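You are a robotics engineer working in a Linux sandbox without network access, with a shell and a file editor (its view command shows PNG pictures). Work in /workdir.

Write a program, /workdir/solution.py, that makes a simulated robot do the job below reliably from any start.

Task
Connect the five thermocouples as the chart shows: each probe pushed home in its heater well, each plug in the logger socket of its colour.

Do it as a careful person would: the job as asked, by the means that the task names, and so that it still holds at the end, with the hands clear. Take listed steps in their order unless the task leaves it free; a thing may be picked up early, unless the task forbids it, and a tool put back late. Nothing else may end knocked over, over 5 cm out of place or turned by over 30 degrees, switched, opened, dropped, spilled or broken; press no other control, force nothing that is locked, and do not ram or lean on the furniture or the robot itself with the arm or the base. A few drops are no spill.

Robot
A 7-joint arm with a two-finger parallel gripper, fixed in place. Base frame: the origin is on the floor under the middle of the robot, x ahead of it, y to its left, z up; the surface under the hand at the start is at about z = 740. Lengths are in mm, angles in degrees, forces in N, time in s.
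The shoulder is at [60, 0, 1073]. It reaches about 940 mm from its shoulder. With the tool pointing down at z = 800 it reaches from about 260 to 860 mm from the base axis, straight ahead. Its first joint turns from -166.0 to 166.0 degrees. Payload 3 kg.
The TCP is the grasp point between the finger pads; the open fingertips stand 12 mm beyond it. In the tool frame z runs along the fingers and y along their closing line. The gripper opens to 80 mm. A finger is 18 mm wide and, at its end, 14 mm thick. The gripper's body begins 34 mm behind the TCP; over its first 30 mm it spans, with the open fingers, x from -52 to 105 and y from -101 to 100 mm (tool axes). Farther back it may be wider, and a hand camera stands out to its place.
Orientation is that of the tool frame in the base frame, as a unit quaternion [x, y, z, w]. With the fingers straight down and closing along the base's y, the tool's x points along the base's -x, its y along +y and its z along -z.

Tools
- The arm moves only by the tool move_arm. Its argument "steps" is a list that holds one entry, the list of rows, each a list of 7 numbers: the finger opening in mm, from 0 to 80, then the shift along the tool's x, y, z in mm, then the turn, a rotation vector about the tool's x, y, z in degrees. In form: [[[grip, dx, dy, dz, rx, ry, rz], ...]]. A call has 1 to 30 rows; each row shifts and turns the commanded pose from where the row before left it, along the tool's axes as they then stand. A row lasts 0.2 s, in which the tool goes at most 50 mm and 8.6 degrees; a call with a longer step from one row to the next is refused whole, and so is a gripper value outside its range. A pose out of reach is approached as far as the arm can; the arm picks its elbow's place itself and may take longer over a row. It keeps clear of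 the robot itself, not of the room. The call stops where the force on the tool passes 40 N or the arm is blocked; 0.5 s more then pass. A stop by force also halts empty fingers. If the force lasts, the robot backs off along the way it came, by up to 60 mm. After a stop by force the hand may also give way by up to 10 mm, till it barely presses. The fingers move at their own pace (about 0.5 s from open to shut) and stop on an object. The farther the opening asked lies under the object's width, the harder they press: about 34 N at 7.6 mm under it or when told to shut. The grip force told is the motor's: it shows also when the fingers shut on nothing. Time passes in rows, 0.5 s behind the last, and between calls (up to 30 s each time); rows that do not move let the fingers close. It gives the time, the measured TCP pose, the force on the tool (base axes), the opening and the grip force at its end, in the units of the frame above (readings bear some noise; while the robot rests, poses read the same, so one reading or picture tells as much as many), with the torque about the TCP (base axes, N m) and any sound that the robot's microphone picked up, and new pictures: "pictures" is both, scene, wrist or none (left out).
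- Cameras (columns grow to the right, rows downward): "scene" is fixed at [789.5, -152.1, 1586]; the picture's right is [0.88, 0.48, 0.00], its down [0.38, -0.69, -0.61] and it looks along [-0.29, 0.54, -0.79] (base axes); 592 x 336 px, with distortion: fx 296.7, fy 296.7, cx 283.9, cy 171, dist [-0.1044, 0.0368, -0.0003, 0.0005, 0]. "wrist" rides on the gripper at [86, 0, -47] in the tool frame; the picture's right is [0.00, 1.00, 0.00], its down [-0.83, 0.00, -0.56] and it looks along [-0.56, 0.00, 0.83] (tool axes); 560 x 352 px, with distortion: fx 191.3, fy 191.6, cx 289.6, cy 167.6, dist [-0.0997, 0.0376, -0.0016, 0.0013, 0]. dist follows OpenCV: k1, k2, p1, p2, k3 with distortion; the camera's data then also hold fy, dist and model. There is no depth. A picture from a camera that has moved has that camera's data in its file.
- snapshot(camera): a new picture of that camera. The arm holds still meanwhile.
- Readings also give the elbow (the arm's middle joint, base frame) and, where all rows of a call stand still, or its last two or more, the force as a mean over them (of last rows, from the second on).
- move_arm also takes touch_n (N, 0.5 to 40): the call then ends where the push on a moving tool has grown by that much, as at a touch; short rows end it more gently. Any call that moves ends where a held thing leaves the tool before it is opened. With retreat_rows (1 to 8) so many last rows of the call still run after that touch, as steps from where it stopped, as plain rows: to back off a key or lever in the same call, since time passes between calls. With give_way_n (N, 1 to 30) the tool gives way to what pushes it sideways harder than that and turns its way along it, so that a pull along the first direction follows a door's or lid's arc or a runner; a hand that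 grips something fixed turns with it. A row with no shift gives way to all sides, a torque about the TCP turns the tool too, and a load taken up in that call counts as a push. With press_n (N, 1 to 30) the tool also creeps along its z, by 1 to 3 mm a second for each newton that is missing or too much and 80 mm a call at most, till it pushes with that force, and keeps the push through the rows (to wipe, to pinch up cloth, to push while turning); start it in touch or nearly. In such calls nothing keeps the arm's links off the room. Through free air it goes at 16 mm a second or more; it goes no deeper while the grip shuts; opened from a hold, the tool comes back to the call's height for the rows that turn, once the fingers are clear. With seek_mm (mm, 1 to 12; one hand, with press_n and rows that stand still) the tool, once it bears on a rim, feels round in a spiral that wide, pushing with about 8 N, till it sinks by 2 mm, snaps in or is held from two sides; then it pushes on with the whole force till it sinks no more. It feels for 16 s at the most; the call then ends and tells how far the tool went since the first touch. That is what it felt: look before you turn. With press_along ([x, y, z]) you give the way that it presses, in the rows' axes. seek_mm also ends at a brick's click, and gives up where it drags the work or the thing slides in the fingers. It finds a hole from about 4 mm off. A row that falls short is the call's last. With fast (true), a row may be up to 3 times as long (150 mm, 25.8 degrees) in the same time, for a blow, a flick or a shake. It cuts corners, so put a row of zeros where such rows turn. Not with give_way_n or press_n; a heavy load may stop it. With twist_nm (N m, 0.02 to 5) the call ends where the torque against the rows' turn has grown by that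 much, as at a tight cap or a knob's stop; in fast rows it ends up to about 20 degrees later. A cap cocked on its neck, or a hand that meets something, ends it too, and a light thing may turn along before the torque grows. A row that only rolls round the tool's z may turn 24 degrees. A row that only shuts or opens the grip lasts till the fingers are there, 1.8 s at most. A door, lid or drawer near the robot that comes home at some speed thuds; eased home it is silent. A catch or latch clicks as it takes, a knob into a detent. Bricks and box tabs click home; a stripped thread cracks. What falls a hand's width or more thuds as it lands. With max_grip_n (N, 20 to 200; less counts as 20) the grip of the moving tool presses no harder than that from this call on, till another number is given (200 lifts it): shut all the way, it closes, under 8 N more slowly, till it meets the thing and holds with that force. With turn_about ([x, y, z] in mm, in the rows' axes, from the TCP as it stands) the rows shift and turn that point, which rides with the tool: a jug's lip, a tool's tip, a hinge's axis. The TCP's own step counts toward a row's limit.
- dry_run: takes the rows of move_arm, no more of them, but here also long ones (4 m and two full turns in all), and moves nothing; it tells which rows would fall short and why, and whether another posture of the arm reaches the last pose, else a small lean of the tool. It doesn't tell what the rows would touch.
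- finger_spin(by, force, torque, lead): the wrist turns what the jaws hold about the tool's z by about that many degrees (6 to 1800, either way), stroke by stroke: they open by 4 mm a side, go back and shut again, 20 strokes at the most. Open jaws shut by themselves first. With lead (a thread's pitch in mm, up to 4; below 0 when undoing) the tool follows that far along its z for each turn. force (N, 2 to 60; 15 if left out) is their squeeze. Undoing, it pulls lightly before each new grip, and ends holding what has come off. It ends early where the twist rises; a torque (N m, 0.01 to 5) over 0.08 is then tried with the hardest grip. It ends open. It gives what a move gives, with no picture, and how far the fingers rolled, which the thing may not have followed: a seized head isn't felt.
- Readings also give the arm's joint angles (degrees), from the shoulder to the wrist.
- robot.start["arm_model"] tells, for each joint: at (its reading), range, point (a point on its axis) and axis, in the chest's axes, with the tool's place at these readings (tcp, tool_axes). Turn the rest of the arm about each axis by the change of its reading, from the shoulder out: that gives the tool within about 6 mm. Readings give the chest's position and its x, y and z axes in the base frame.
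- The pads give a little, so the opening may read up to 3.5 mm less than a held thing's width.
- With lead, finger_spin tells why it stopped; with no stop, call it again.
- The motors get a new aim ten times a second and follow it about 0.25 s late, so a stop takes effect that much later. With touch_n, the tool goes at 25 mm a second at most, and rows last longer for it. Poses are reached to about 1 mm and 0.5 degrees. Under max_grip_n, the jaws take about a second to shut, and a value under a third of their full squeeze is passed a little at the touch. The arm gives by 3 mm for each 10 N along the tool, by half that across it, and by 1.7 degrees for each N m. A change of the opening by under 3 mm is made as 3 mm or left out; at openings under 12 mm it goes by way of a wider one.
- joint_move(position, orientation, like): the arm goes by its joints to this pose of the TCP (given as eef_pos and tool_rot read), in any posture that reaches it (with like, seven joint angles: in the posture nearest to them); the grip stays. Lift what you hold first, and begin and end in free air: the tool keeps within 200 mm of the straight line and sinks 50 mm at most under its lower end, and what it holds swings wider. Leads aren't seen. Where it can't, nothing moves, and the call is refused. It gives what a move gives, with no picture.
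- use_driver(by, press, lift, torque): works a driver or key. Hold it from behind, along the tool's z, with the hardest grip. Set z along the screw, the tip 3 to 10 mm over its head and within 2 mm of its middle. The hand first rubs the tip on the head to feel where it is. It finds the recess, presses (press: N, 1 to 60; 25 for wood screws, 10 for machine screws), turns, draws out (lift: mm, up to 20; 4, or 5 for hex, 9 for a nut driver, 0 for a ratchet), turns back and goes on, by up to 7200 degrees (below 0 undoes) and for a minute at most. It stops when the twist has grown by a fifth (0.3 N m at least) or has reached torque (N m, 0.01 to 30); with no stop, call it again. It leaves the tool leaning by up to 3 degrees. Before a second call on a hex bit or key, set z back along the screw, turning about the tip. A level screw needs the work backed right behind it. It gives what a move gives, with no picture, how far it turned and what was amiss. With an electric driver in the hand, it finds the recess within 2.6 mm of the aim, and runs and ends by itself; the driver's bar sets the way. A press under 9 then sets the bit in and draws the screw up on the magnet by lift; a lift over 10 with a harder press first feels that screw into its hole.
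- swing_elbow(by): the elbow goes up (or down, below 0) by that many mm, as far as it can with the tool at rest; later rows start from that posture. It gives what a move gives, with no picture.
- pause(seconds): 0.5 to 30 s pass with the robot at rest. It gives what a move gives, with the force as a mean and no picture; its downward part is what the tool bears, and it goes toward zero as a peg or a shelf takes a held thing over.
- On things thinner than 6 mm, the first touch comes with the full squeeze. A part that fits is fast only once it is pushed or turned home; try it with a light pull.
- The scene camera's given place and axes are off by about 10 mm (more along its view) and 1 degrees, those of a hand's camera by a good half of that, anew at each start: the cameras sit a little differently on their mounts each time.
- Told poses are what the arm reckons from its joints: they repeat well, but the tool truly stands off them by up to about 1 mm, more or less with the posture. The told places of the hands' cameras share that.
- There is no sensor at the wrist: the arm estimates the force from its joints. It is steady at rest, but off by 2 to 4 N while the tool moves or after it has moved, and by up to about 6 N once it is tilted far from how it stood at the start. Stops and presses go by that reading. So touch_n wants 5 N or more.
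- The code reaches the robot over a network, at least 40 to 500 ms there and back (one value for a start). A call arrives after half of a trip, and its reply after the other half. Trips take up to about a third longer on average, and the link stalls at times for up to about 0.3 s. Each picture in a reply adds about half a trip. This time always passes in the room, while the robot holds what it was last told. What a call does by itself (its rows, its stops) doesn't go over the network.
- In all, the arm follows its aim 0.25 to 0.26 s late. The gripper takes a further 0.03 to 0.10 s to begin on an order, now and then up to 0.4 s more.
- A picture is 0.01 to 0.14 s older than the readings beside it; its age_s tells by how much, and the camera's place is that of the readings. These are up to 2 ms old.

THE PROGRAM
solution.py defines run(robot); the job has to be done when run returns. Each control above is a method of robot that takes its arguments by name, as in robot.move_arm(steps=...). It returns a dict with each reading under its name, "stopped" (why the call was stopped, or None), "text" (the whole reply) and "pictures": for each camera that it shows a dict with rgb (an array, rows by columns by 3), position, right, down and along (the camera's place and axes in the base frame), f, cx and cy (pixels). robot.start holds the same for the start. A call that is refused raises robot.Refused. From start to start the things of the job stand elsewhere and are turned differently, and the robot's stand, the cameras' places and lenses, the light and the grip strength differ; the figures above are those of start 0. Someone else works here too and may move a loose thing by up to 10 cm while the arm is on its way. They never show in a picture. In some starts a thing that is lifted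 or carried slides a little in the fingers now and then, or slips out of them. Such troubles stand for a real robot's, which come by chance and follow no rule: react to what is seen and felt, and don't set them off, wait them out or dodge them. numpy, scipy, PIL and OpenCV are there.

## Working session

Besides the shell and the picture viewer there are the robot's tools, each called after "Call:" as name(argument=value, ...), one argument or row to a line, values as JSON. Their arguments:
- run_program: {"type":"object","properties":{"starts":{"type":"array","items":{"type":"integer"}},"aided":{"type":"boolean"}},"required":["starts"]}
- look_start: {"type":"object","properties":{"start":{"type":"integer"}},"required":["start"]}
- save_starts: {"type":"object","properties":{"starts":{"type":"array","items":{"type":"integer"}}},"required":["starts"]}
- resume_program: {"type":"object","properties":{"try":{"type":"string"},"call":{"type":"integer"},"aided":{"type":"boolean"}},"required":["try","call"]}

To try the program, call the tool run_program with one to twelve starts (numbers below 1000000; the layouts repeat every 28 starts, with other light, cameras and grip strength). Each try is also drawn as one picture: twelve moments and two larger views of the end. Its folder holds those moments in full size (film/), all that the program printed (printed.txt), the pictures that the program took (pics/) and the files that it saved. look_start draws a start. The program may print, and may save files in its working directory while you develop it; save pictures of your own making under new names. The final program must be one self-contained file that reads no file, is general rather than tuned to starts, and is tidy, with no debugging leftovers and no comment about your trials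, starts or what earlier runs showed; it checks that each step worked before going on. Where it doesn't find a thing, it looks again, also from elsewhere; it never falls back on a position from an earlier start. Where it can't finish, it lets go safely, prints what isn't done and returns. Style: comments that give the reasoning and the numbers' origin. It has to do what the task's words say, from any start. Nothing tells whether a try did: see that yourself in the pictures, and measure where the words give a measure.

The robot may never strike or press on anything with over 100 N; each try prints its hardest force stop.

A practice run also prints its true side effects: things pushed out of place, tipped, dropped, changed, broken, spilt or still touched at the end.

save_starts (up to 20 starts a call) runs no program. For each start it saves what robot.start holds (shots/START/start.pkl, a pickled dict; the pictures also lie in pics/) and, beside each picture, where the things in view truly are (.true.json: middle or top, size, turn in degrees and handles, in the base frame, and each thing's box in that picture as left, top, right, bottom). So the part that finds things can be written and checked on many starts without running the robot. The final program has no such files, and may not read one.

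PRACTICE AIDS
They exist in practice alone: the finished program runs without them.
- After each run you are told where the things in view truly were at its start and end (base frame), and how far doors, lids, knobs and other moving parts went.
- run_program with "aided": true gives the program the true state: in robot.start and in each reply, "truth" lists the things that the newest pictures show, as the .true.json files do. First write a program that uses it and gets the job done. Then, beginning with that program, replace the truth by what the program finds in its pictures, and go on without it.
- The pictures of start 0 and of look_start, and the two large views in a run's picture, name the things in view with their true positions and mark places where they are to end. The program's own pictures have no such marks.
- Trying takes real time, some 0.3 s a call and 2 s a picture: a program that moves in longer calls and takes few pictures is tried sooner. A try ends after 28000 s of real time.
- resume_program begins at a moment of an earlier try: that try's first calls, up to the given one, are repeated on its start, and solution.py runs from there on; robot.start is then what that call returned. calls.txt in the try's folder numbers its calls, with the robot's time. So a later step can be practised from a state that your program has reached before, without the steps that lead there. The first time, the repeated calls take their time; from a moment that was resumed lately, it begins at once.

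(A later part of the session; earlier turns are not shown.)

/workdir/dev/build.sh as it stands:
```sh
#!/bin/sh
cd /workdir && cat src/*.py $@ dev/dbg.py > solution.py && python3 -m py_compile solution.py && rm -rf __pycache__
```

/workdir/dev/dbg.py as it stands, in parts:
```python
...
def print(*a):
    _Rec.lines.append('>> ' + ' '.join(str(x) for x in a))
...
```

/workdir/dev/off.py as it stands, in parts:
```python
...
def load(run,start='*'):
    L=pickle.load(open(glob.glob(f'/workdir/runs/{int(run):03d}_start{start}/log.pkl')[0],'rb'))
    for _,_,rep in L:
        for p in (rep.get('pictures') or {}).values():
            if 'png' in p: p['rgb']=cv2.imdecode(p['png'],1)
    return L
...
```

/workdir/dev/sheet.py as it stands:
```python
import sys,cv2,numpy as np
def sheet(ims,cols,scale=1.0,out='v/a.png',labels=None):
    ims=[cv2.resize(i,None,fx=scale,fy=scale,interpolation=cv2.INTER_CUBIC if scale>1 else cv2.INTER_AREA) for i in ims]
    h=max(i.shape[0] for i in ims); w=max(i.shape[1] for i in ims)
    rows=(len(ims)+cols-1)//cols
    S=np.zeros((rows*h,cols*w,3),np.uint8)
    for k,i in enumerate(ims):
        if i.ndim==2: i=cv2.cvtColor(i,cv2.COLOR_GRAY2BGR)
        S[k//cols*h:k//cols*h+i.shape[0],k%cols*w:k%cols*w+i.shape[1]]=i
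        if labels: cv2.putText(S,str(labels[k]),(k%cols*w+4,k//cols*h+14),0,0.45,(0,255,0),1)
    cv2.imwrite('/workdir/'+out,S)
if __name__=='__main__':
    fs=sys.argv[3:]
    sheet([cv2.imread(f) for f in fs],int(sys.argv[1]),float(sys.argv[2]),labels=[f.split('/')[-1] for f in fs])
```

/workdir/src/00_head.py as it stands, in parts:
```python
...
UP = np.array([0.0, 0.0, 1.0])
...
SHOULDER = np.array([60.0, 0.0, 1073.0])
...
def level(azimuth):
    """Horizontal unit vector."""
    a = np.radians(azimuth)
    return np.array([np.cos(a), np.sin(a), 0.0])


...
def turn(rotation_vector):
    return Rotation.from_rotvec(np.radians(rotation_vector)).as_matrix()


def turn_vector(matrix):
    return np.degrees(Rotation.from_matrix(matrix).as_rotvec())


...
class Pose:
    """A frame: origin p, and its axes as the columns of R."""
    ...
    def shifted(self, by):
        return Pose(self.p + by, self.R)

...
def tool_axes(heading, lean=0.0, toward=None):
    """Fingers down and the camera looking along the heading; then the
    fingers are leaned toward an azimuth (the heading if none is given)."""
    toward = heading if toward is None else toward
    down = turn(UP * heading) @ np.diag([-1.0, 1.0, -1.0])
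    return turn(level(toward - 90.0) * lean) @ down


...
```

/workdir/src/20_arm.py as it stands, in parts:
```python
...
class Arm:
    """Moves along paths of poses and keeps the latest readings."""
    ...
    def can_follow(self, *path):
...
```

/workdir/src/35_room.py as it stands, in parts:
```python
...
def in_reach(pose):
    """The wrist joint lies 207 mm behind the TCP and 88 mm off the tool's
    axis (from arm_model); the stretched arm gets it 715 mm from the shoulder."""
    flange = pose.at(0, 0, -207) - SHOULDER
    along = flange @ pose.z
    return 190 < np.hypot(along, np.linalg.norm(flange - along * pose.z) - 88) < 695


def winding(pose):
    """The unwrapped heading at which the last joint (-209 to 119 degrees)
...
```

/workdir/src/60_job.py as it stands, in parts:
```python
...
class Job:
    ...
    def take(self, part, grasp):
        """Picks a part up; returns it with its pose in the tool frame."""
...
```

View /workdir/v/a.png

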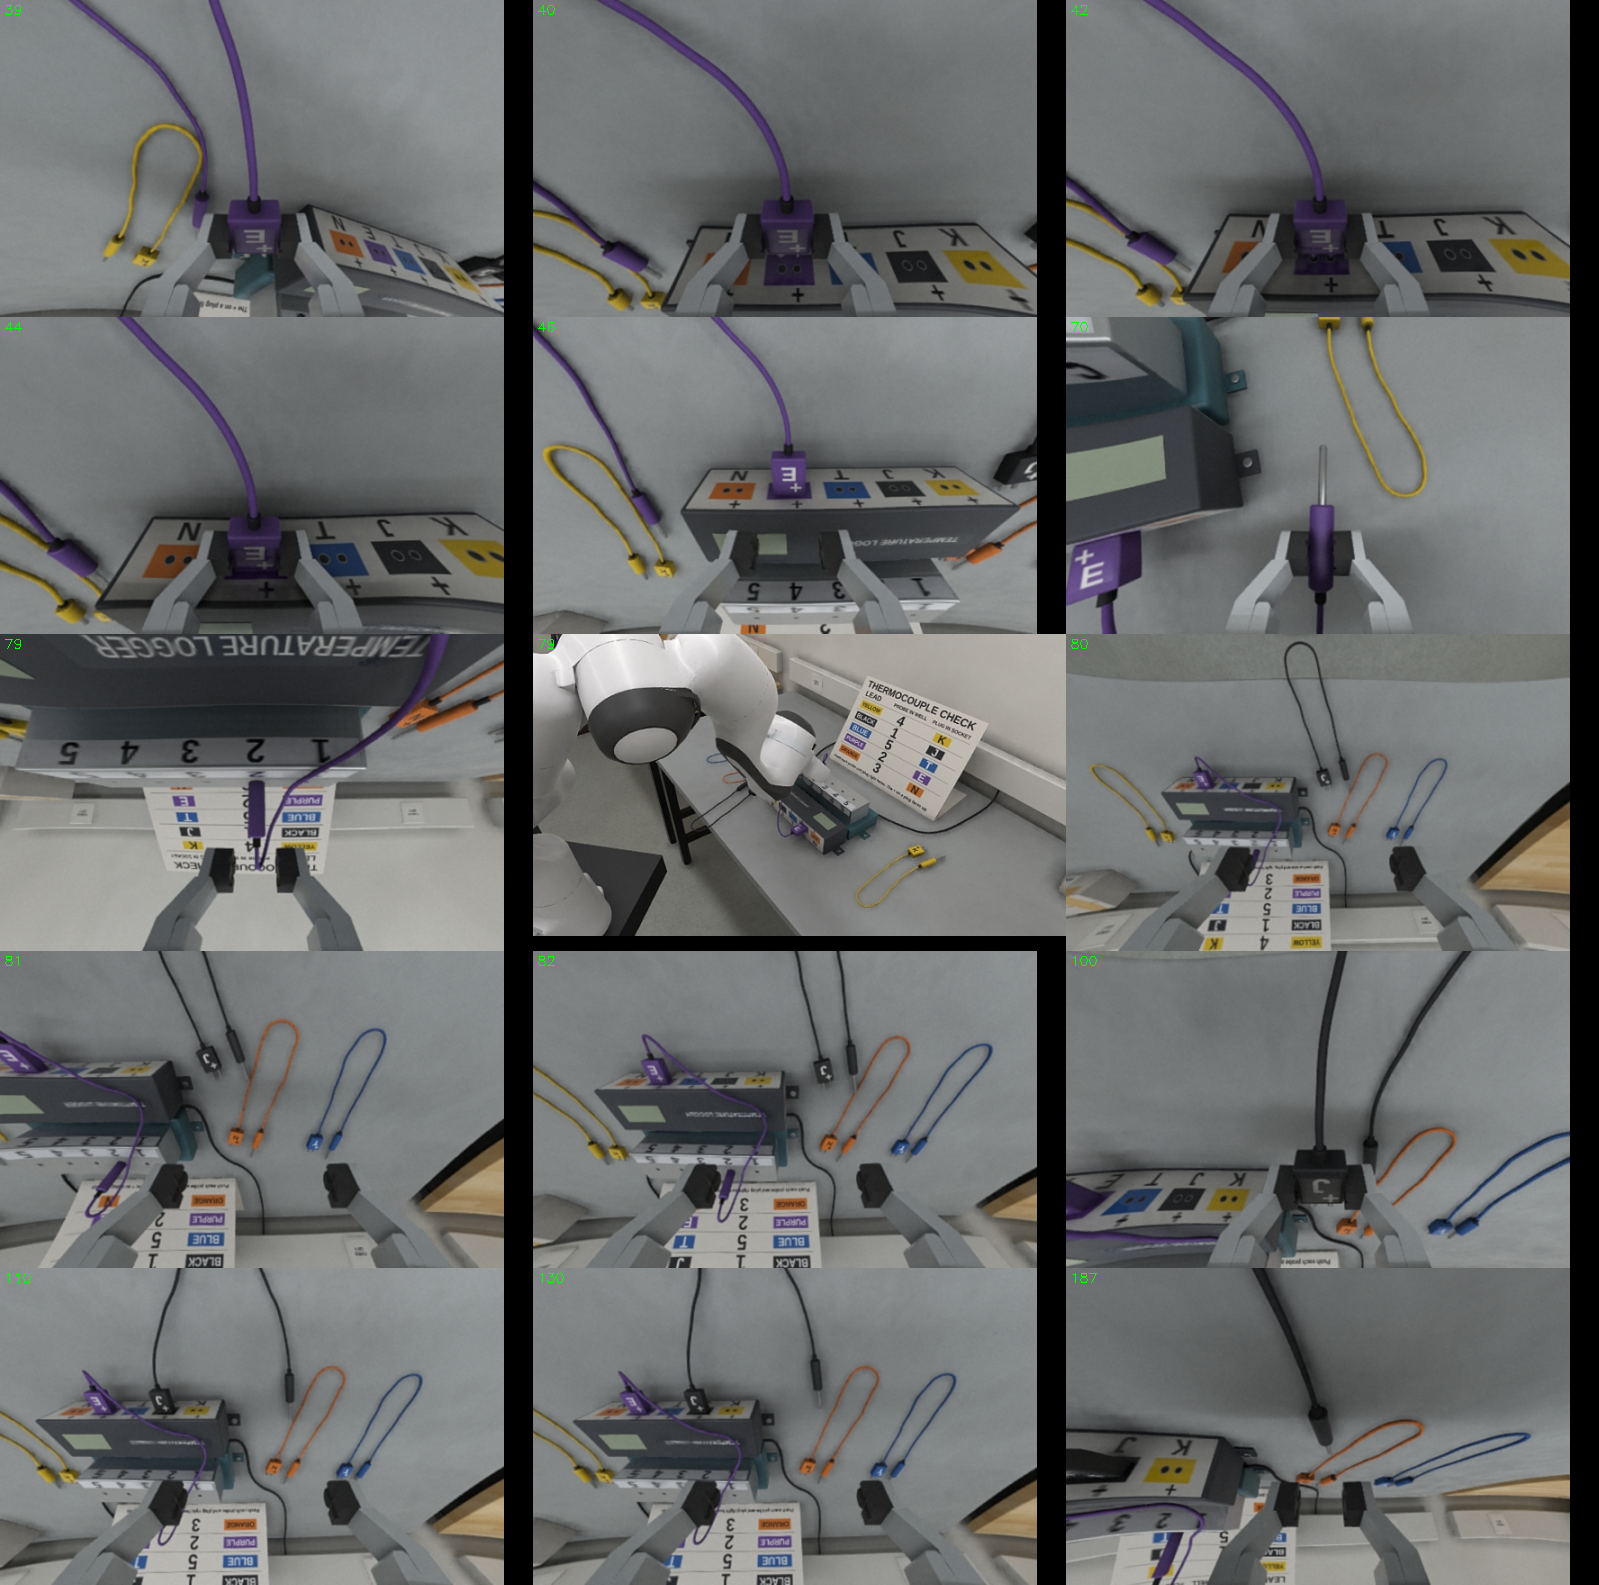

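```bash
cd /workdir/dev && python3 - <<'E'
from off import *
L=load(11,6)
for i in (111,131,133,151): print(i,len(L[i][1]['steps'][0]),{k:v for k,v in L[i][2].items() if k not in('text',)})
print(L[110][2]['joint angles']); print(L[0][2]['arm_model'])
print([t for t in L[70][2]['truth']][:20] if 0 else '')
E
```

```text
111 19 {'stopped': None, 'would fall short': 'row 18, 19 (row 18: joint 6 at its end (1 is at the shoulder); short by 8.0 mm and 3.0 degrees; another posture of the arm reaches the last pose)', 'truth': [{'name': 'yellow thermocouple lead', 'centre': [714.0, 224.0, 742.0], 'corners': [[798.0, 275.0, 747.0], [777.0, 315.0, 746.0], [647.0, 170.0, 742.0], [668.0, 146.0, 742.0]], 'top_z': 747.0}, {'name': 'thermocouple plug', 'centre': [800.0, 328.0, 746.0], 'size': [25.0, 13.0, 57.0], 'yaw': -61.0, 'tilt': 90, 'foot_top_z': [740.0, 753.0]}, {'name': 'thermocouple probe', 'centre': [833.0, 297.0, 747.0], 'size': [14.0, 14.0, 89.0], 'yaw': -58.0, 'tilt': 90, 'foot_top_z': [740.0, 754.0]}, {'name': 'black thermocouple lead', 'centre': [276.0, 372.0, 748.0], 'corners': [[411.0, 379.0, 776.0], [276.0, 500.0, 747.0], [204.0, 335.0, 736.0], [237.0, 307.0, 734.0]], 'top_z': 776.0}, {'name': 'thermocouple plug', 'centre': [429.0, 397.0, 776.0], 'size': [25.0, 13.0, 57.0], 'yaw': -45.0, 'tilt': 90, 'foot_top_z': [769.0, 783.0]}, {'name': 'thermocouple probe', 'centre': [303.0, 533.0, 747.0], 'size': [14.0, 14.0, 89.0], 'yaw': -39.0, 'tilt': 90, 'foot_top_z': [740.0, 754.0]}, {'name': 'blue thermocouple lead', 'centre': [215.0, 701.0, 742.0], 'corners': [[278.0, 778.0, 747.0], [135.0, 663.0, 742.0], [154.0, 638.0, 742.0], [314.0, 750.0, 746.0]], 'top_z': 747.0}, {'name': 'thermocouple plug', 'centre': [335.0, 766.0, 746.0], 'size': [25.0, 13.0, 57.0], 'yaw': -53.0, 'tilt':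 90, 'foot_top_z': [740.0, 753.0]}, {'name': 'thermocouple probe', 'centre': [312.0, 804.0, 747.0], 'size': [14.0, 14.0, 89.0], 'yaw': -53.0, 'tilt': 90, 'foot_top_z': [740.0, 754.0]}, {'name': 'purple thermocouple lead', 'centre': [473.0, 437.0, 824.0], 'corners': [[546.0, 517.0, 886.0], [439.0, 490.0, 818.0], [453.0, 304.0, 785.0], [465.0, 300.0, 775.0]], 'top_z': 899.0}, {'name': 'thermocouple plug', 'centre': [496.0, 331.0, 776.0], 'size': [25.0, 13.0, 57.0], 'yaw': -45.0, 'tilt': 90, 'foot_top_z': [769.0, 783.0]}, {'name': 'thermocouple probe', 'centre': [538.0, 499.0, 837.0], 'size': [14.0, 14.0, 89.0], 'yaw': 136.0, 'tilt': 0, 'foot_top_z': [792.0, 881.0]}, {'name': 'orange thermocouple lead', 'centre': [306.0, 594.0, 742.0], 'corners': [[382.0, 659.0, 747.0], [223.0, 568.0, 742.0], [240.0, 538.0, 742.0], [412.0, 626.0, 746.0]], 'top_z': 747.0}, {'name': 'thermocouple plug', 'centre': [435.0, 638.0, 746.0], 'size': [25.0, 13.0, 57.0], 'yaw': -62.0, 'tilt': 90, 'foot_top_z': [740.0, 753.0]}, {'name': 'thermocouple probe', 'centre': [419.0, 679.0, 747.0], 'size': [14.0, 14.0, 89.0], 'yaw': -62.0, 'tilt': 90, 'foot_top_z': [740.0, 754.0]}], 'pictures': {}}
131 20 {'stopped': None, 'would fall short': 'row 19, 20 (row 19: joint 6 at its end (1 is at the shoulder); short by 16.0 mm and 5.0 degrees; another posture of the arm reaches the last pose)', 'truth': [{'name': 'yellow thermocouple lead', 'centre': [714.0, 224.0, 742.0], 'corners': [[798.0, 275.0, 747.0], [777.0, 315.0, 746.0], [647.0, 170.0, 742.0], [668.0, 146.0, 742.0]], 'top_z': 747.0}, {'name': 'thermocouple plug', 'centre': [800.0, 328.0, 746.0], 'size': [25.0, 13.0, 57.0], 'yaw': -61.0, 'tilt': 90, 'foot_top_z': [740.0, 753.0]}, {'name': 'thermocouple probe', 'centre': [833.0, 297.0, 747.0], 'size': [14.0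, 14.0, 89.0], 'yaw': -58.0, 'tilt': 90, 'foot_top_z': [740.0, 754.0]}, {'name': 'black thermocouple lead', 'centre': [279.0, 354.0, 746.0], 'corners': [[411.0, 379.0, 776.0], [272.0, 476.0, 747.0], [212.0, 307.0, 731.0], [243.0, 284.0, 730.0]], 'top_z': 776.0}, {'name': 'thermocouple plug', 'centre': [429.0, 397.0, 776.0], 'size': [25.0, 13.0, 57.0], 'yaw': -45.0, 'tilt': 90, 'foot_top_z': [769.0, 783.0]}, {'name': 'thermocouple probe', 'centre': [296.0, 511.0, 747.0], 'size': [14.0, 14.0, 89.0], 'yaw': -35.0, 'tilt': 90, 'foot_top_z': [740.0, 754.0]}, {'name': 'blue thermocouple lead', 'centre': [215.0, 701.0, 742.0], 'corners': [[278.0, 778.0, 747.0], [135.0, 663.0, 742.0], [154.0, 638.0, 742.0], [314.0, 750.0, 746.0]], 'top_z': 747.0}, {'name': 'thermocouple plug', 'centre': [335.0, 766.0, 746.0], 'size': [25.0, 13.0, 57.0], 'yaw': -53.0, 'tilt': 90, 'foot_top_z': [740.0, 753.0]}, {'name': 'thermocouple probe', 'centre': [312.0, 804.0, 747.0], 'size': [14.0, 14.0, 89.0], 'yaw': -53.0, 'tilt': 90, 'foot_top_z': [740.0, 754.0]}, {'name': 'purple thermocouple lead', 'centre': [473.0, 437.0, 824.0], 'corners': [[546.0, 517.0, 886.0], [439.0, 490.0, 818.0], [453.0, 304.0, 785.0], [465.0, 300.0, 775.0]], 'top_z': 899.0}, {'name': 'thermocouple plug', 'centre': [496.0, 331.0, 776.0], 'size': [25.0, 13.0, 57.0], 'yaw': -45.0, 'tilt': 90, 'foot_top_z': [769.0, 783.0]}, {'name': 'thermocouple probe', 'centre': [538.0, 499.0, 837.0], 'size': [14.0, 14.0, 89.0], 'yaw': 136.0, 'tilt': 0, 'foot_top_z': [792.0, 881.0]}, {'name': 'orange thermocouple lead', 'centre': [306.0, 594.0, 742.0], 'corners': [[382.0, 659.0, 747.0], [223.0, 568.0, 742.0], [240.0, 538.0, 742.0], [412.0, 626.0, 746.0]], 'top_z': 747.0}, {'name': 'thermocouple plug', 'centre': [435.0, 638.0, 746.0], 'size': [25.0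, 13.0, 57.0], 'yaw': -62.0, 'tilt': 90, 'foot_top_z': [740.0, 753.0]}, {'name': 'thermocouple probe', 'centre': [419.0, 679.0, 747.0], 'size': [14.0, 14.0, 89.0], 'yaw': -62.0, 'tilt': 90, 'foot_top_z': [740.0, 754.0]}], 'pictures': {}}
133 20 {'stopped': None, 'would fall short': 'row 18, 19, 20 (row 18: joint 3, 7 at its end (1 is at the shoulder); short by 29.0 mm and 10.0 degrees; another posture of the arm reaches the last pose)', 'truth': [{'name': 'yellow thermocouple lead', 'centre': [714.0, 224.0, 742.0], 'corners': [[798.0, 275.0, 747.0], [777.0, 315.0, 746.0], [647.0, 170.0, 742.0], [668.0, 146.0, 742.0]], 'top_z': 747.0}, {'name': 'thermocouple plug', 'centre': [800.0, 328.0, 746.0], 'size': [25.0, 13.0, 57.0], 'yaw': -61.0, 'tilt': 90, 'foot_top_z': [740.0, 753.0]}, {'name': 'thermocouple probe', 'centre': [833.0, 297.0, 747.0], 'size': [14.0, 14.0, 89.0], 'yaw': -58.0, 'tilt': 90, 'foot_top_z': [740.0, 754.0]}, {'name': 'black thermocouple lead', 'centre': [279.0, 354.0, 746.0], 'corners': [[411.0, 379.0, 776.0], [272.0, 476.0, 747.0], [212.0, 307.0, 731.0], [243.0, 284.0, 730.0]], 'top_z': 776.0}, {'name': 'thermocouple plug', 'centre': [429.0, 397.0, 776.0], 'size': [25.0, 13.0, 57.0], 'yaw': -45.0, 'tilt': 90, 'foot_top_z': [769.0, 783.0]}, {'name': 'thermocouple probe', 'centre': [296.0, 511.0, 747.0], 'size': [14.0, 14.0, 89.0], 'yaw': -35.0, 'tilt': 90, 'foot_top_z': [740.0, 754.0]}, {'name': 'blue thermocouple lead', 'centre': [215.0, 701.0, 742.0], 'corners': [[278.0, 778.0, 747.0], [135.0, 663.0, 742.0], [154.0, 638.0, 742.0], [314.0, 750.0, 746.0]], 'top_z': 747.0}, {'name': 'thermocouple plug', 'centre': [335.0, 766.0, 746.0], 'size': [25.0, 13.0, 57.0], 'yaw': -53.0, 'tilt': 90, 'foot_top_z': [740.0, 753.0]}, {'name': 'thermocouple probe', 'centre':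 [312.0, 804.0, 747.0], 'size': [14.0, 14.0, 89.0], 'yaw': -53.0, 'tilt': 90, 'foot_top_z': [740.0, 754.0]}, {'name': 'purple thermocouple lead', 'centre': [473.0, 437.0, 824.0], 'corners': [[546.0, 517.0, 886.0], [439.0, 490.0, 818.0], [453.0, 304.0, 785.0], [465.0, 300.0, 775.0]], 'top_z': 899.0}, {'name': 'thermocouple plug', 'centre': [496.0, 331.0, 776.0], 'size': [25.0, 13.0, 57.0], 'yaw': -45.0, 'tilt': 90, 'foot_top_z': [769.0, 783.0]}, {'name': 'thermocouple probe', 'centre': [538.0, 499.0, 837.0], 'size': [14.0, 14.0, 89.0], 'yaw': 136.0, 'tilt': 0, 'foot_top_z': [792.0, 881.0]}, {'name': 'orange thermocouple lead', 'centre': [306.0, 594.0, 742.0], 'corners': [[382.0, 659.0, 747.0], [223.0, 568.0, 742.0], [240.0, 538.0, 742.0], [412.0, 626.0, 746.0]], 'top_z': 747.0}, {'name': 'thermocouple plug', 'centre': [435.0, 638.0, 746.0], 'size': [25.0, 13.0, 57.0], 'yaw': -62.0, 'tilt': 90, 'foot_top_z': [740.0, 753.0]}, {'name': 'thermocouple probe', 'centre': [419.0, 679.0, 747.0], 'size': [14.0, 14.0, 89.0], 'yaw': -62.0, 'tilt': 90, 'foot_top_z': [740.0, 754.0]}], 'pictures': {}}
151 20 {'stopped': None, 'would fall short': 'row 18, 19, 20 (row 18: joint 3, 7 at its end (1 is at the shoulder); short by 25.0 mm and 9.0 degrees; another posture of the arm reaches the last pose)', 'truth': [{'name': 'yellow thermocouple lead', 'centre': [714.0, 224.0, 742.0], 'corners': [[798.0, 275.0, 747.0], [777.0, 315.0, 746.0], [647.0, 170.0, 742.0], [668.0, 146.0, 742.0]], 'top_z': 747.0}, {'name': 'thermocouple plug', 'centre': [800.0, 328.0, 746.0], 'size': [25.0, 13.0, 57.0], 'yaw': -61.0, 'tilt': 90, 'foot_top_z': [740.0, 753.0]}, {'name': 'thermocouple probe', 'centre': [833.0, 297.0, 747.0], 'size': [14.0, 14.0, 89.0], 'yaw': -58.0, 'tilt': 90, 'foot_top_z': [740.0, 754.0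]}, {'name': 'black thermocouple lead', 'centre': [281.0, 353.0, 746.0], 'corners': [[411.0, 379.0, 776.0], [273.0, 476.0, 747.0], [214.0, 306.0, 730.0], [249.0, 283.0, 730.0]], 'top_z': 776.0}, {'name': 'thermocouple plug', 'centre': [429.0, 397.0, 776.0], 'size': [25.0, 13.0, 57.0], 'yaw': -45.0, 'tilt': 90, 'foot_top_z': [769.0, 783.0]}, {'name': 'thermocouple probe', 'centre': [295.0, 513.0, 747.0], 'size': [14.0, 14.0, 89.0], 'yaw': -30.0, 'tilt': 90, 'foot_top_z': [740.0, 754.0]}, {'name': 'blue thermocouple lead', 'centre': [215.0, 701.0, 742.0], 'corners': [[278.0, 778.0, 747.0], [135.0, 663.0, 742.0], [154.0, 638.0, 742.0], [314.0, 750.0, 746.0]], 'top_z': 747.0}, {'name': 'thermocouple plug', 'centre': [335.0, 766.0, 746.0], 'size': [25.0, 13.0, 57.0], 'yaw': -53.0, 'tilt': 90, 'foot_top_z': [740.0, 753.0]}, {'name': 'thermocouple probe', 'centre': [312.0, 804.0, 747.0], 'size': [14.0, 14.0, 89.0], 'yaw': -53.0, 'tilt': 90, 'foot_top_z': [740.0, 754.0]}, {'name': 'purple thermocouple lead', 'centre': [473.0, 437.0, 824.0], 'corners': [[546.0, 517.0, 886.0], [439.0, 490.0, 818.0], [453.0, 304.0, 785.0], [465.0, 300.0, 775.0]], 'top_z': 899.0}, {'name': 'thermocouple plug', 'centre': [496.0, 331.0, 776.0], 'size': [25.0, 13.0, 57.0], 'yaw': -45.0, 'tilt': 90, 'foot_top_z': [769.0, 783.0]}, {'name': 'thermocouple probe', 'centre': [538.0, 499.0, 837.0], 'size': [14.0, 14.0, 89.0], 'yaw': 136.0, 'tilt': 0, 'foot_top_z': [792.0, 881.0]}, {'name': 'orange thermocouple lead', 'centre': [306.0, 594.0, 742.0], 'corners': [[382.0, 659.0, 747.0], [223.0, 568.0, 742.0], [240.0, 538.0, 742.0], [412.0, 626.0, 746.0]], 'top_z': 747.0}, {'name': 'thermocouple plug', 'centre': [435.0, 638.0, 746.0], 'size': [25.0, 13.0, 57.0], 'yaw': -62.0, 'tilt': 90, 'foot_top_z': [740.0, 753.0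]}, {'name': 'thermocouple probe', 'centre': [419.0, 679.0, 747.0], 'size': [14.0, 14.0, 89.0], 'yaw': -62.0, 'tilt': 90, 'foot_top_z': [740.0, 754.0]}], 'pictures': {}}
[-54.2, -18.1, 115.1, 128.7, 23.4, 45.7, 0.3]
{'at': [65.24, -28.73, 1.33, 151.26, 0.74, 57.46, 65.94], 'range': [[-164.0, 164.0], [-99.0, 99.0], [-164.0, 164.0], [6.0, 174.0], [-164.0, 164.0], [-33.0, 179.0], [-209.0, 119.0]], 'point': [[60.0, 0.0, 0.0], [60.0, 0.0, 0.0], [-3.6, -138.0, 277.1], [24.9, -71.5, 316.7], [173.7, 265.2, 179.8], [173.7, 265.2, 179.8], [209.5, 345.6, 72.8]], 'axis': [[0.0, 0.0, 1.0], [-0.9081, 0.4188, 0.0], [-0.2013, -0.4366, 0.8769], [-0.9163, 0.4003, -0.0111], [0.3429, 0.7702, -0.5378], [-0.9136, 0.4066, -0.0003], [0.0003, 0.0, -1.0]], 'slides': [False, False, False, False, False, False, False], 'tcp': [209.5, 345.6, -27.2], 'tool_axes': [[-1.0, -0.0012, -0.0003], [-0.0012, 1.0, 0.0], [0.0003, 0.0, -1.0]]}
```

```bash
cd /workdir/dev && cat > main2.py <<'E'
def run(robot):
    arm = Arm(robot)
    def jm(pose, like):
        try:
            arm.take(robot.joint_move(position=pose.p.tolist(), orientation=Rotation.from_matrix(pose.R).as_quat().tolist(), like=[float(x) for x in like])); return True
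        except robot.Refused as e:
            print('refused', str(e)[:100]); return False
    base = SHOULDER * [1, 1, 0]
    def chain(g, h):
        out = ''
        for waz, wd in ((35, 600), (-35, 600), (35, 690), (-35, 690), (35, 790), (-35, 790)):
            home = Pose(base + level(waz) * wd + UP * 852, tool_axes(waz, 45))
            pre = home.shifted(UP * 58 - level(waz) * 50)
            path = [(g, h), g.shifted(UP * 55), (Pose(g.p * [1, 1, 0] + UP * 910, tool_axes(h)), h), (Pose(pre.p, tool_axes(waz)), waz), pre, home.shifted(UP * 50), home]
            out += '+' if arm.can_follow(*lead, *path) else '-'
        return out
    dist = DIST[int(round(robot.start['eef_pos'][0]))]
    for rel in (-150, -110, -80, -55, -35, -15, 0, 18, 70, 100, 140):
        top = Pose(base + level(0) * min(dist - 20, 700) + UP * 1000, tool_axes(0))
        jm(top, [0, 10, 0, 120, 0, 50, 0]); arm.heading = 0
        g = Pose(base + level(0) * dist + UP * 755.6, tool_axes(rel + 180, 45, rel)); h = winding(g)
        if h is None or not in_reach(g): print(dist, rel, 'no'); continue
        lead = [(Pose(g.p + UP * 190, tool_axes(h)), h), (g.shifted(UP * 55), h)]
        ok = arm.can_follow(*lead, g); s = '%d %d h=%d direct %s' % (dist, rel, h, chain(g, h) if ok else 'NO')
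        if not ok:
            sg = np.sign(h)
            if jm(g.shifted(UP * 150), [-35 * sg, 50, 35 * sg, 115, -135 * sg, 20, -h + 110 * sg]):
                arm.heading = h; lead = []
                s += ' jm %s %s' % (arm.joints.round(), chain(g, h) if arm.can_follow(g) else 'NO')
        print(s)
E
python3 - <<'E'
import pickle
d={int(round(pickle.load(open(f'/workdir/shots/{s}/start.pkl','rb'))['eef_pos'][0])):x for s,x in zip((0,2,3,4,6,9),(400,470,540,610,700,830))}
open('main2.py','a').write(f'DIST={d}\n')
E
./build.sh dev/main2.py
```

```text
(no output)
```

Call:
run_program(
  starts=[0,2,3,4,6,9],
  aided=true,
)

```text
start 0: the program ran to its end; ended at 25 s after 77 calls; force stops 0; side effects: none; picture: runs/012_start0/film.png
truly, at the start (base frame, mm): yellow thermocouple lead middle [704.0, 56.0, 742.0]; thermocouple plug middle [730.0, 189.0, 746.0], turned -20.0 degrees; thermocouple probe middle [773.0, 179.0, 747.0], turned -20.0 degrees; black thermocouple lead middle [280.0, 407.0, 742.0]; thermocouple plug middle [349.0, 525.0, 746.0], turned -21.0 degrees; thermocouple probe middle [310.0, 546.0, 747.0], turned -21.0 degrees; blue thermocouple lead middle [120.0, 615.0, 742.0]; thermocouple plug middle [231.0, 693.0, 746.0], turned -46.0 degrees; thermocouple probe middle [204.0, 728.0, 747.0], turned -46.0 degrees; purple thermocouple lead middle [586.0, 265.0, 742.0]; thermocouple plug middle [706.0, 335.0, 746.0], turned -83.0 degrees; thermocouple probe middle [716.0, 292.0, 747.0], turned -83.0 degrees; orange thermocouple lead middle [155.0, 481.0, 742.0]; thermocouple plug middle [254.0, 575.0, 746.0], turned -37.0 degrees; thermocouple probe middle [222.0, 605.0, 747.0], turned -37.0 degrees
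truly, at the end (base frame, mm): yellow thermocouple lead middle [704.0, 56.0, 742.0]; thermocouple plug middle [730.0, 189.0, 746.0], turned -20.0 degrees; thermocouple probe middle [773.0, 179.0, 747.0], turned -20.0 degrees; black thermocouple lead middle [280.0, 407.0, 742.0]; thermocouple plug middle [349.0, 525.0, 746.0], turned -21.0 degrees; thermocouple probe middle [310.0, 546.0, 747.0], turned -21.0 degrees; blue thermocouple lead middle [120.0, 615.0, 742.0]; thermocouple plug middle [231.0, 693.0, 746.0], turned -46.0 degrees; thermocouple probe middle [204.0, 728.0, 747.0], turned -46.0 degrees; purple thermocouple lead middle [586.0, 265.0, 742.0]; thermocouple plug middle [706.0, 335.0, 746.0], turned -83.0 degrees; thermocouple probe middle [716.0, 292.0, 747.0], turned -83.0 degrees; orange thermocouple lead middle [155.0, 481.0, 742.0]; thermocouple plug middle [254.0, 575.0, 746.0], turned -37.0 degrees; thermocouple probe middle [222.0, 605.0, 747.0], turned -37.0 degrees
>> 400 140 h=-40 direct ++++++ real 28

start 2: the program ran to its end; ended at 28 s after 81 calls; force stops 0; side effects: none; picture: runs/012_start2/film.png
truly, at the start (base frame, mm): yellow thermocouple lead middle [776.0, 121.0, 742.0]; thermocouple plug middle [821.0, 250.0, 746.0], turned -29.0 degrees; thermocouple probe middle [862.0, 233.0, 747.0], turned -29.0 degrees; black thermocouple lead middle [350.0, 470.0, 742.0]; thermocouple plug middle [462.0, 549.0, 746.0], turned -46.0 degrees; thermocouple probe middle [434.0, 584.0, 747.0], turned -46.0 degrees; blue thermocouple lead middle [139.0, 640.0, 742.0]; thermocouple plug middle [271.0, 675.0, 746.0], turned -66.0 degrees; thermocouple probe middle [258.0, 717.0, 747.0], turned -66.0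 degrees; purple thermocouple lead middle [681.0, 254.0, 742.0]; thermocouple plug middle [782.0, 345.0, 746.0], turned -57.0 degrees; thermocouple probe middle [810.0, 311.0, 747.0], turned -57.0 degrees; orange thermocouple lead middle [286.0, 629.0, 742.0]; thermocouple plug middle [420.0, 649.0, 746.0], turned -75.0 degrees; thermocouple probe middle [414.0, 693.0, 747.0], turned -75.0 degrees
truly, at the end (base frame, mm): yellow thermocouple lead middle [776.0, 121.0, 742.0]; thermocouple plug middle [821.0, 250.0, 746.0], turned -29.0 degrees; thermocouple probe middle [862.0, 233.0, 747.0], turned -29.0 degrees; black thermocouple lead middle [350.0, 470.0, 742.0]; thermocouple plug middle [462.0, 549.0, 746.0], turned -46.0 degrees; thermocouple probe middle [434.0, 584.0, 747.0], turned -46.0 degrees; blue thermocouple lead middle [139.0, 640.0, 742.0]; thermocouple plug middle [271.0, 675.0, 746.0], turned -66.0 degrees; thermocouple probe middle [258.0, 717.0, 747.0], turned -66.0 degrees; purple thermocouple lead middle [681.0, 254.0, 742.0]; thermocouple plug middle [782.0, 345.0, 746.0], turned -57.0 degrees; thermocouple probe middle [810.0, 311.0, 747.0], turned -57.0 degrees; orange thermocouple lead middle [286.0, 629.0, 742.0]; thermocouple plug middle [420.0, 649.0, 746.0], turned -75.0 degrees; thermocouple probe middle [414.0, 693.0, 747.0], turned -75.0 degrees
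>> 470 140 h=-40 direct ++++++ real 31

start 3: the program ran to its end; ended at 42 s after 81 calls; force stops 0; side effects: none; picture: runs/012_start3/film.png
truly, at the start (base frame, mm): yellow thermocouple lead middle [821.0, 126.0, 742.0]; thermocouple plug middle [870.0, 254.0, 746.0], turned -30.0 degrees; thermocouple probe middle [910.0, 236.0, 747.0], turned -30.0 degrees; black thermocouple lead middle [352.0, 429.0, 742.0]; thermocouple plug middle [454.0, 520.0, 746.0], turned -39.0 degrees; thermocouple probe middle [423.0, 552.0, 747.0], turned -39.0 degrees; blue thermocouple lead middle [394.0, 699.0, 742.0]; thermocouple plug middle [529.0, 719.0, 746.0], turned -72.0 degrees; thermocouple probe middle [521.0, 762.0, 747.0], turned -72.0 degrees; purple thermocouple lead middle [634.0, 228.0, 742.0]; thermocouple plug middle [745.0, 308.0, 746.0], turned -64.0 degrees; thermocouple probe middle [769.0, 270.0, 747.0], turned -64.0 degrees; orange thermocouple lead middle [204.0, 548.0, 740.0]; thermocouple plug middle [335.0, 587.0, 746.0], turned -64.0 degrees; thermocouple probe middle [320.0, 629.0, 747.0], turned -64.0 degrees
truly, at the end (base frame, mm): yellow thermocouple lead middle [821.0, 126.0, 742.0]; thermocouple plug middle [870.0, 254.0, 746.0], turned -30.0 degrees; thermocouple probe middle [910.0, 236.0, 747.0], turned -30.0 degrees; thermocouple plug middle [454.0, 520.0, 746.0], turned -39.0 degrees; thermocouple probe middle [423.0, 552.0, 747.0], turned -39.0 degrees; blue thermocouple lead middle [394.0, 699.0, 742.0]; thermocouple plug middle [529.0, 719.0, 746.0], turned -72.0 degrees; thermocouple probe middle [521.0, 762.0, 747.0], turned -72.0 degrees; purple thermocouple lead middle [634.0, 228.0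, 742.0]; thermocouple plug middle [745.0, 308.0, 746.0], turned -64.0 degrees; thermocouple probe middle [769.0, 270.0, 747.0], turned -64.0 degrees
>> 540 140 h=-40 direct ++++++ real 37

start 4: the program ran to its end; ended at 25 s after 81 calls; force stops 0; side effects: none; picture: runs/012_start4/film.png
truly, at the start (base frame, mm): yellow thermocouple lead middle [834.0, 134.0, 742.0]; thermocouple plug middle [828.0, 270.0, 746.0], turned -7.0 degrees; thermocouple probe middle [872.0, 270.0, 747.0], turned -7.0 degrees; black thermocouple lead middle [364.0, 590.0, 742.0]; thermocouple plug middle [483.0, 656.0, 746.0], turned -52.0 degrees; thermocouple probe middle [460.0, 694.0, 747.0], turned -52.0 degrees; blue thermocouple lead middle [183.0, 630.0, 743.0]; thermocouple plug middle [282.0, 723.0, 746.0], turned -41.0 degrees; thermocouple probe middle [251.0, 755.0, 747.0], turned -37.0 degrees; purple thermocouple lead middle [522.0, 159.0, 740.0]; thermocouple plug middle [624.0, 249.0, 746.0], turned -58.0 degrees; thermocouple probe middle [652.0, 215.0, 747.0], turned -58.0 degrees; orange thermocouple lead middle [211.0, 583.0, 743.0]; thermocouple plug middle [336.0, 644.0, 746.0], turned -57.0 degrees; thermocouple probe middle [311.0, 677.0, 747.0], turned -53.0 degrees
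truly, at the end (base frame, mm): yellow thermocouple lead middle [834.0, 134.0, 742.0]; thermocouple plug middle [828.0, 270.0, 746.0], turned -7.0 degrees; thermocouple probe middle [872.0, 270.0, 747.0], turned -7.0 degrees; black thermocouple lead middle [364.0, 590.0, 742.0]; thermocouple plug middle [483.0, 656.0, 746.0], turned -52.0 degrees; thermocouple probe middle [460.0, 694.0, 747.0], turned -52.0 degrees; blue thermocouple lead middle [183.0, 630.0, 743.0]; thermocouple plug middle [282.0, 723.0, 746.0], turned -41.0 degrees; thermocouple probe middle [251.0, 755.0, 747.0], turned -37.0 degrees; purple thermocouple lead middle [522.0, 159.0, 740.0]; thermocouple plug middle [624.0, 249.0, 746.0], turned -58.0 degrees; thermocouple probe middle [652.0, 215.0, 747.0], turned -58.0 degrees; orange thermocouple lead middle [211.0, 583.0, 743.0]; thermocouple plug middle [336.0, 644.0, 746.0], turned -57.0 degrees; thermocouple probe middle [311.0, 677.0, 747.0], turned -53.0 degrees
>> 610 140 h=-40 direct ++++++ real 30

start 6: the program ran to its end; ended at 37 s after 60 calls; force stops 0; side effects: none; picture: runs/012_start6/film.png
truly, at the start (base frame, mm): yellow thermocouple lead middle [710.0, 232.0, 742.0]; thermocouple plug middle [806.0, 332.0, 746.0], turned -58.0 degrees; thermocouple probe middle [833.0, 297.0, 747.0], turned -58.0 degrees; black thermocouple lead middle [256.0, 401.0, 742.0]; thermocouple plug middle [340.0, 510.0, 746.0], turned -29.0 degrees; thermocouple probe middle [304.0, 535.0, 747.0], turned -29.0 degrees; blue thermocouple lead middle [215.0, 701.0, 742.0]; thermocouple plug middle [335.0, 766.0, 746.0], turned -53.0 degrees; thermocouple probe middle [312.0, 804.0, 747.0], turned -53.0 degrees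; purple thermocouple lead middle [581.0, 162.0, 742.0]; thermocouple plug middle [638.0, 286.0, 746.0], turned -34.0 degrees; thermocouple probe middle [677.0, 266.0, 747.0], turned -34.0 degrees; orange thermocouple lead middle [306.0, 594.0, 742.0]; thermocouple plug middle [435.0, 638.0, 746.0], turned -62.0 degrees; thermocouple probe middle [419.0, 679.0, 747.0], turned -62.0 degrees
truly, at the end (base frame, mm): yellow thermocouple lead middle [710.0, 232.0, 742.0]; thermocouple plug middle [806.0, 332.0, 746.0], turned -58.0 degrees; thermocouple probe middle [833.0, 297.0, 747.0], turned -58.0 degrees; black thermocouple lead middle [256.0, 401.0, 742.0]; thermocouple plug middle [340.0, 510.0, 746.0], turned -29.0 degrees; thermocouple probe middle [304.0, 535.0, 747.0], turned -29.0 degrees; blue thermocouple lead middle [215.0, 701.0, 742.0]; thermocouple plug middle [335.0, 766.0, 746.0], turned -53.0 degrees; thermocouple probe middle [312.0, 804.0, 747.0], turned -53.0 degrees; purple thermocouple lead middle [581.0, 162.0, 742.0]; thermocouple plug middle [638.0, 286.0, 746.0], turned -34.0 degrees; thermocouple probe middle [677.0, 266.0, 747.0], turned -34.0 degrees; orange thermocouple lead middle [306.0, 594.0, 742.0]; thermocouple plug middle [435.0, 638.0, 746.0], turned -62.0 degrees; thermocouple probe middle [419.0, 679.0, 747.0], turned -62.0 degrees
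>> 700 140 no real 28

start 9: the program ran to its end; ended at 32 s after 38 calls; force stops 0; side effects: none; picture: runs/012_start9/film.png
truly, at the start (base frame, mm): yellow thermocouple lead middle [746.0, 220.0, 742.0]; thermocouple plug middle [824.0, 332.0, 746.0], turned -69.0 degrees; thermocouple probe middle [845.0, 292.0, 747.0], turned -69.0 degrees; black thermocouple lead middle [355.0, 281.0, 742.0]; thermocouple plug middle [402.0, 409.0, 746.0], turned -11.0 degrees; thermocouple probe middle [360.0, 423.0, 747.0], turned -11.0 degrees; blue thermocouple lead middle [167.0, 551.0, 742.0]; thermocouple plug middle [263.0, 648.0, 746.0], turned -35.0 degrees; thermocouple probe middle [230.0, 678.0, 747.0], turned -35.0 degrees; purple thermocouple lead middle [572.0, 167.0, 742.0]; thermocouple plug middle [688.0, 239.0, 746.0], turned -67.0 degrees; thermocouple probe middle [710.0, 201.0, 747.0], turned -67.0 degrees; orange thermocouple lead middle [376.0, 580.0, 742.0]; thermocouple plug middle [458.0, 689.0, 746.0], turned -28.0 degrees; thermocouple probe middle [422.0, 714.0, 747.0], turned -28.0 degrees
truly, at the end (base frame, mm): yellow thermocouple lead middle [746.0, 220.0, 742.0]; thermocouple plug middle [824.0, 332.0, 746.0], turned -69.0 degrees; thermocouple probe middle [845.0, 292.0, 747.0], turned -69.0 degrees; black thermocouple lead middle [355.0, 281.0, 742.0]; thermocouple plug middle [402.0, 409.0, 746.0], turned -11.0 degrees; thermocouple probe middle [360.0, 423.0, 747.0], turned -11.0 degrees; blue thermocouple lead middle [167.0, 551.0, 742.0]; thermocouple plug middle [263.0, 648.0, 746.0], turned -35.0 degrees; thermocouple probe middle [230.0, 678.0, 747.0], turned -35.0 degrees; purple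 thermocouple lead middle [572.0, 167.0, 742.0]; thermocouple plug middle [688.0, 239.0, 746.0], turned -67.0 degrees; thermocouple probe middle [710.0, 201.0, 747.0], turned -67.0 degrees; orange thermocouple lead middle [376.0, 580.0, 742.0]; thermocouple plug middle [458.0, 689.0, 746.0], turned -28.0 degrees; thermocouple probe middle [422.0, 714.0, 747.0], turned -28.0 degrees
>> 830 140 no real 22
```

```bash
cd /workdir && cat runs/012_*/trace.txt | grep '^>>' | cut -c4-120 | sed 's/  */ /g'; grep -h stopped runs/012_*/trace.txt | head
```

```text
400 -150 h=30 direct ++++++
400 -110 h=70 direct ++++++
400 -80 h=100 direct ++++++
400 -55 h=125 direct ++++++
400 -35 h=145 direct ++++++
400 -15 h=165 direct ++++-+
400 0 h=180 direct NO jm [-113. 48. 91. 163. -140. 33. -84.] NO
400 18 no
400 70 h=-109 direct ++++++
400 100 h=-80 direct ++++++
400 140 h=-40 direct ++++++
470 -150 h=29 direct ++++++
470 -110 h=70 direct ++++++
470 -80 h=100 direct ++++++
470 -55 h=125 direct ++++++
470 -35 h=144 direct ++++++
470 -15 h=164 direct ++++++
470 0 h=180 direct ++++-+
470 18 no
470 70 h=-110 direct ++++++
470 100 h=-80 direct ++++++
470 140 h=-40 direct ++++++
540 -150 h=29 direct ++++++
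540 -110 h=70 direct ++++++
540 -80 h=99 direct ++++++
540 -55 h=125 direct ++++++
540 -35 h=145 direct ++++++
540 -15 h=165 direct ++++++
540 0 h=180 direct ++++++
540 18 no
540 70 h=-109 direct ++++++
540 100 h=-80 direct ++++++
540 140 h=-40 direct ++++++
610 -150 h=29 direct ++++++
610 -110 h=70 direct ++++++
610 -80 h=100 direct ++++++
610 -55 h=125 direct ++++++
610 -35 h=145 direct ++++++
610 -15 h=165 direct ++++++
610 0 h=180 direct ++++++
610 18 no
610 70 h=-109 direct ++++++
610 100 h=-80 direct ++++++
610 140 h=-40 direct ++++++
700 -150 no
700 -110 no
700 -80 h=99 direct ++++++
700 -55 h=125 direct ++++++
700 -35 h=145 direct ++++++
700 -15 h=164 direct ++++++
700 0 h=180 direct ++++++
700 18 no
700 70 h=-110 direct ++++++
700 100 h=-80 direct ++++++
700 140 no
830 -150 no
830 -110 no
830 -80 no
830 -55 no
830 -35 h=144 direct NO jm [-13. 54. 22. 74. -79. 38. -91.] ------
830 -15 h=165 direct NO jm [ -19. 54. 23. 77. -80. 21. -107.] ------
830 0 h=180 direct NO jm [ -26. 57. 30. 78. -74. 12. -130.] ------
830 18 no
830 70 no
830 100 no
830 140 no
```

```bash
cd /workdir/dev && python3 - <<'E'
from off import *
L=load(11,6)
P=lambda r:Pose(r['eef_pos'],Rotation.from_quat(r['tool_rot']).as_matrix())
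cmd=P(L[0][2]); 
for i,(n,k,r) in enumerate(L[:106]):
    if n!='move_arm': continue
    p0=cmd.p
    for row in k['steps'][0]: cmd=cmd@Pose(row[1:4],turn(np.array(row[4:])))
    m=P(r)
    if r['stopped']: cmd=m; print(i,'stop'); continue
    if 34<i<44 or 64<i<80 or 95<i: print(i,(cmd.p-p0).round(),(m.p-cmd.p).round(1),turn_vector(m.R@cmd.R.T).round(1))
E
```

```text
25 stop
35 [  13.  -90. -135.] [-0.1  0.1 -0.5] [-0.1 -0.2  0.2]
36 [ -0.   1. -39.] [-0.   0.9 -0.2] [-0.1 -0.1 -0. ]
37 [ -0.  -1. -16.] [ 0.4  0.5 -0.2] [-0.1 -0.1 -0.2]
38 [0. 0. 0.] [ 0.3  0.4 -0.1] [-0.3 -0.1 -0.2]
39 [ 0. -0. 55.] [-0.2  0.6  0.1] [-0.1 -0.1 -0.2]
40 [-130.   88.  -25.] [ 0.1  0.3 -0.5] [-0.  -0.1  0.2]
41 [4. 5. 0.] [-0.6  0.2 -1.1] [ 0.1 -0.   0.2]
42 [8. 7. 1.] [-0.3  0.5 -0.6] [-0.1 -0.2  0.1]
43 [ 9.  9. -1.] [-0.8 -0.3 -0.7] [-0.  -0.2  0. ]
65 [-27. -57.  -0.] [ 0.4  1.5 -0.3] [ 0.1 -0.1  0.2]
66 [  -6.  -11. -133.] [ 0.7  1.4 -0.5] [ 0.  -0.1  0.1]
67 [  0.  -0. -39.] [ 0.9  1.2 -0.6] [-0.1  0.1  0.4]
68 [ -0.   0. -16.] [ 0.7  1.3 -0.5] [-0.1 -0.1  0.3]
69 [0. 0. 0.] [ 0.8  1.2 -0.5] [-0.3  0.   0.3]
70 [-0. -0. 55.] [ 0.4  1.5 -0.2] [-0.3  0.   0.3]
71 [-58. 170. 101.] [-0.1  2.  -0.6] [ 0.  -0.2  0.4]
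72 [-27.  80.   0.] [-0.6  1.8 -1.1] [-0.2 -0.3  0.5]
73 [35. 35. -6.] [-0.3  1.2 -1.1] [-0.1 -0.4  0.1]
74 [ -1.   1. -10.] [-0.1  1.5 -0.9] [ 0.  -0.4  0.1]
75 [ -0.  -0. -13.] [-0.1  1.2 -1. ] [-0.2 -0.3  0.1]
76 [ -0.   0. -23.] [-0.1  1.5  2.8] [-0.2 -0.3  0.1]
77 [ -0.   0. -12.] [0.  1.3 6.7] [-0.3 -0.4 -0.1]
78 [0. 0. 0.] [-0.1  1.4  6.6] [-0.2 -0.3  0.1]
79 [-27. -27.  39.] [-0.7  0.6 -0.7] [-0.3 -0.4 -0.1]
86 stop
96 [ -74.   -2. -135.] [-1.3 -0.9 -1.2] [-0.   0.1  0.2]
97 [  1.   0. -38.] [-0.8 -0.2 -1. ] [0.1 0.  0.4]
98 [ -1.  -1. -16.] [-0.5 -0.4 -0.5] [0.4 0.  0.1]
99 [0. 0. 0.] [-0.5 -0.4 -0.5] [-0.2 -0.1  0.1]
100 [ 0. -0. 55.] [-0.7 -0.1 -1.2] [-0.2 -0.1  0.1]
101 [116. -83. -24.] [-0.7 -0.1 -1. ] [ 0.  -0.1  0.2]
102 [4. 4. 0.] [-0.7  0.2 -1.4] [0.2 0.  0.3]
103 [7. 7. 0.] [-0.3 -0.1 -0.4] [-0.  -0.1  0.4]
104 [ 9. 10. -1.] [-0.8 -0.9 -1.9] [-0.   0.2  0.4]
105 [11. 10.  0.] [-5.3 -5.3 -2. ] [-0.3  0.3  0.4]
```

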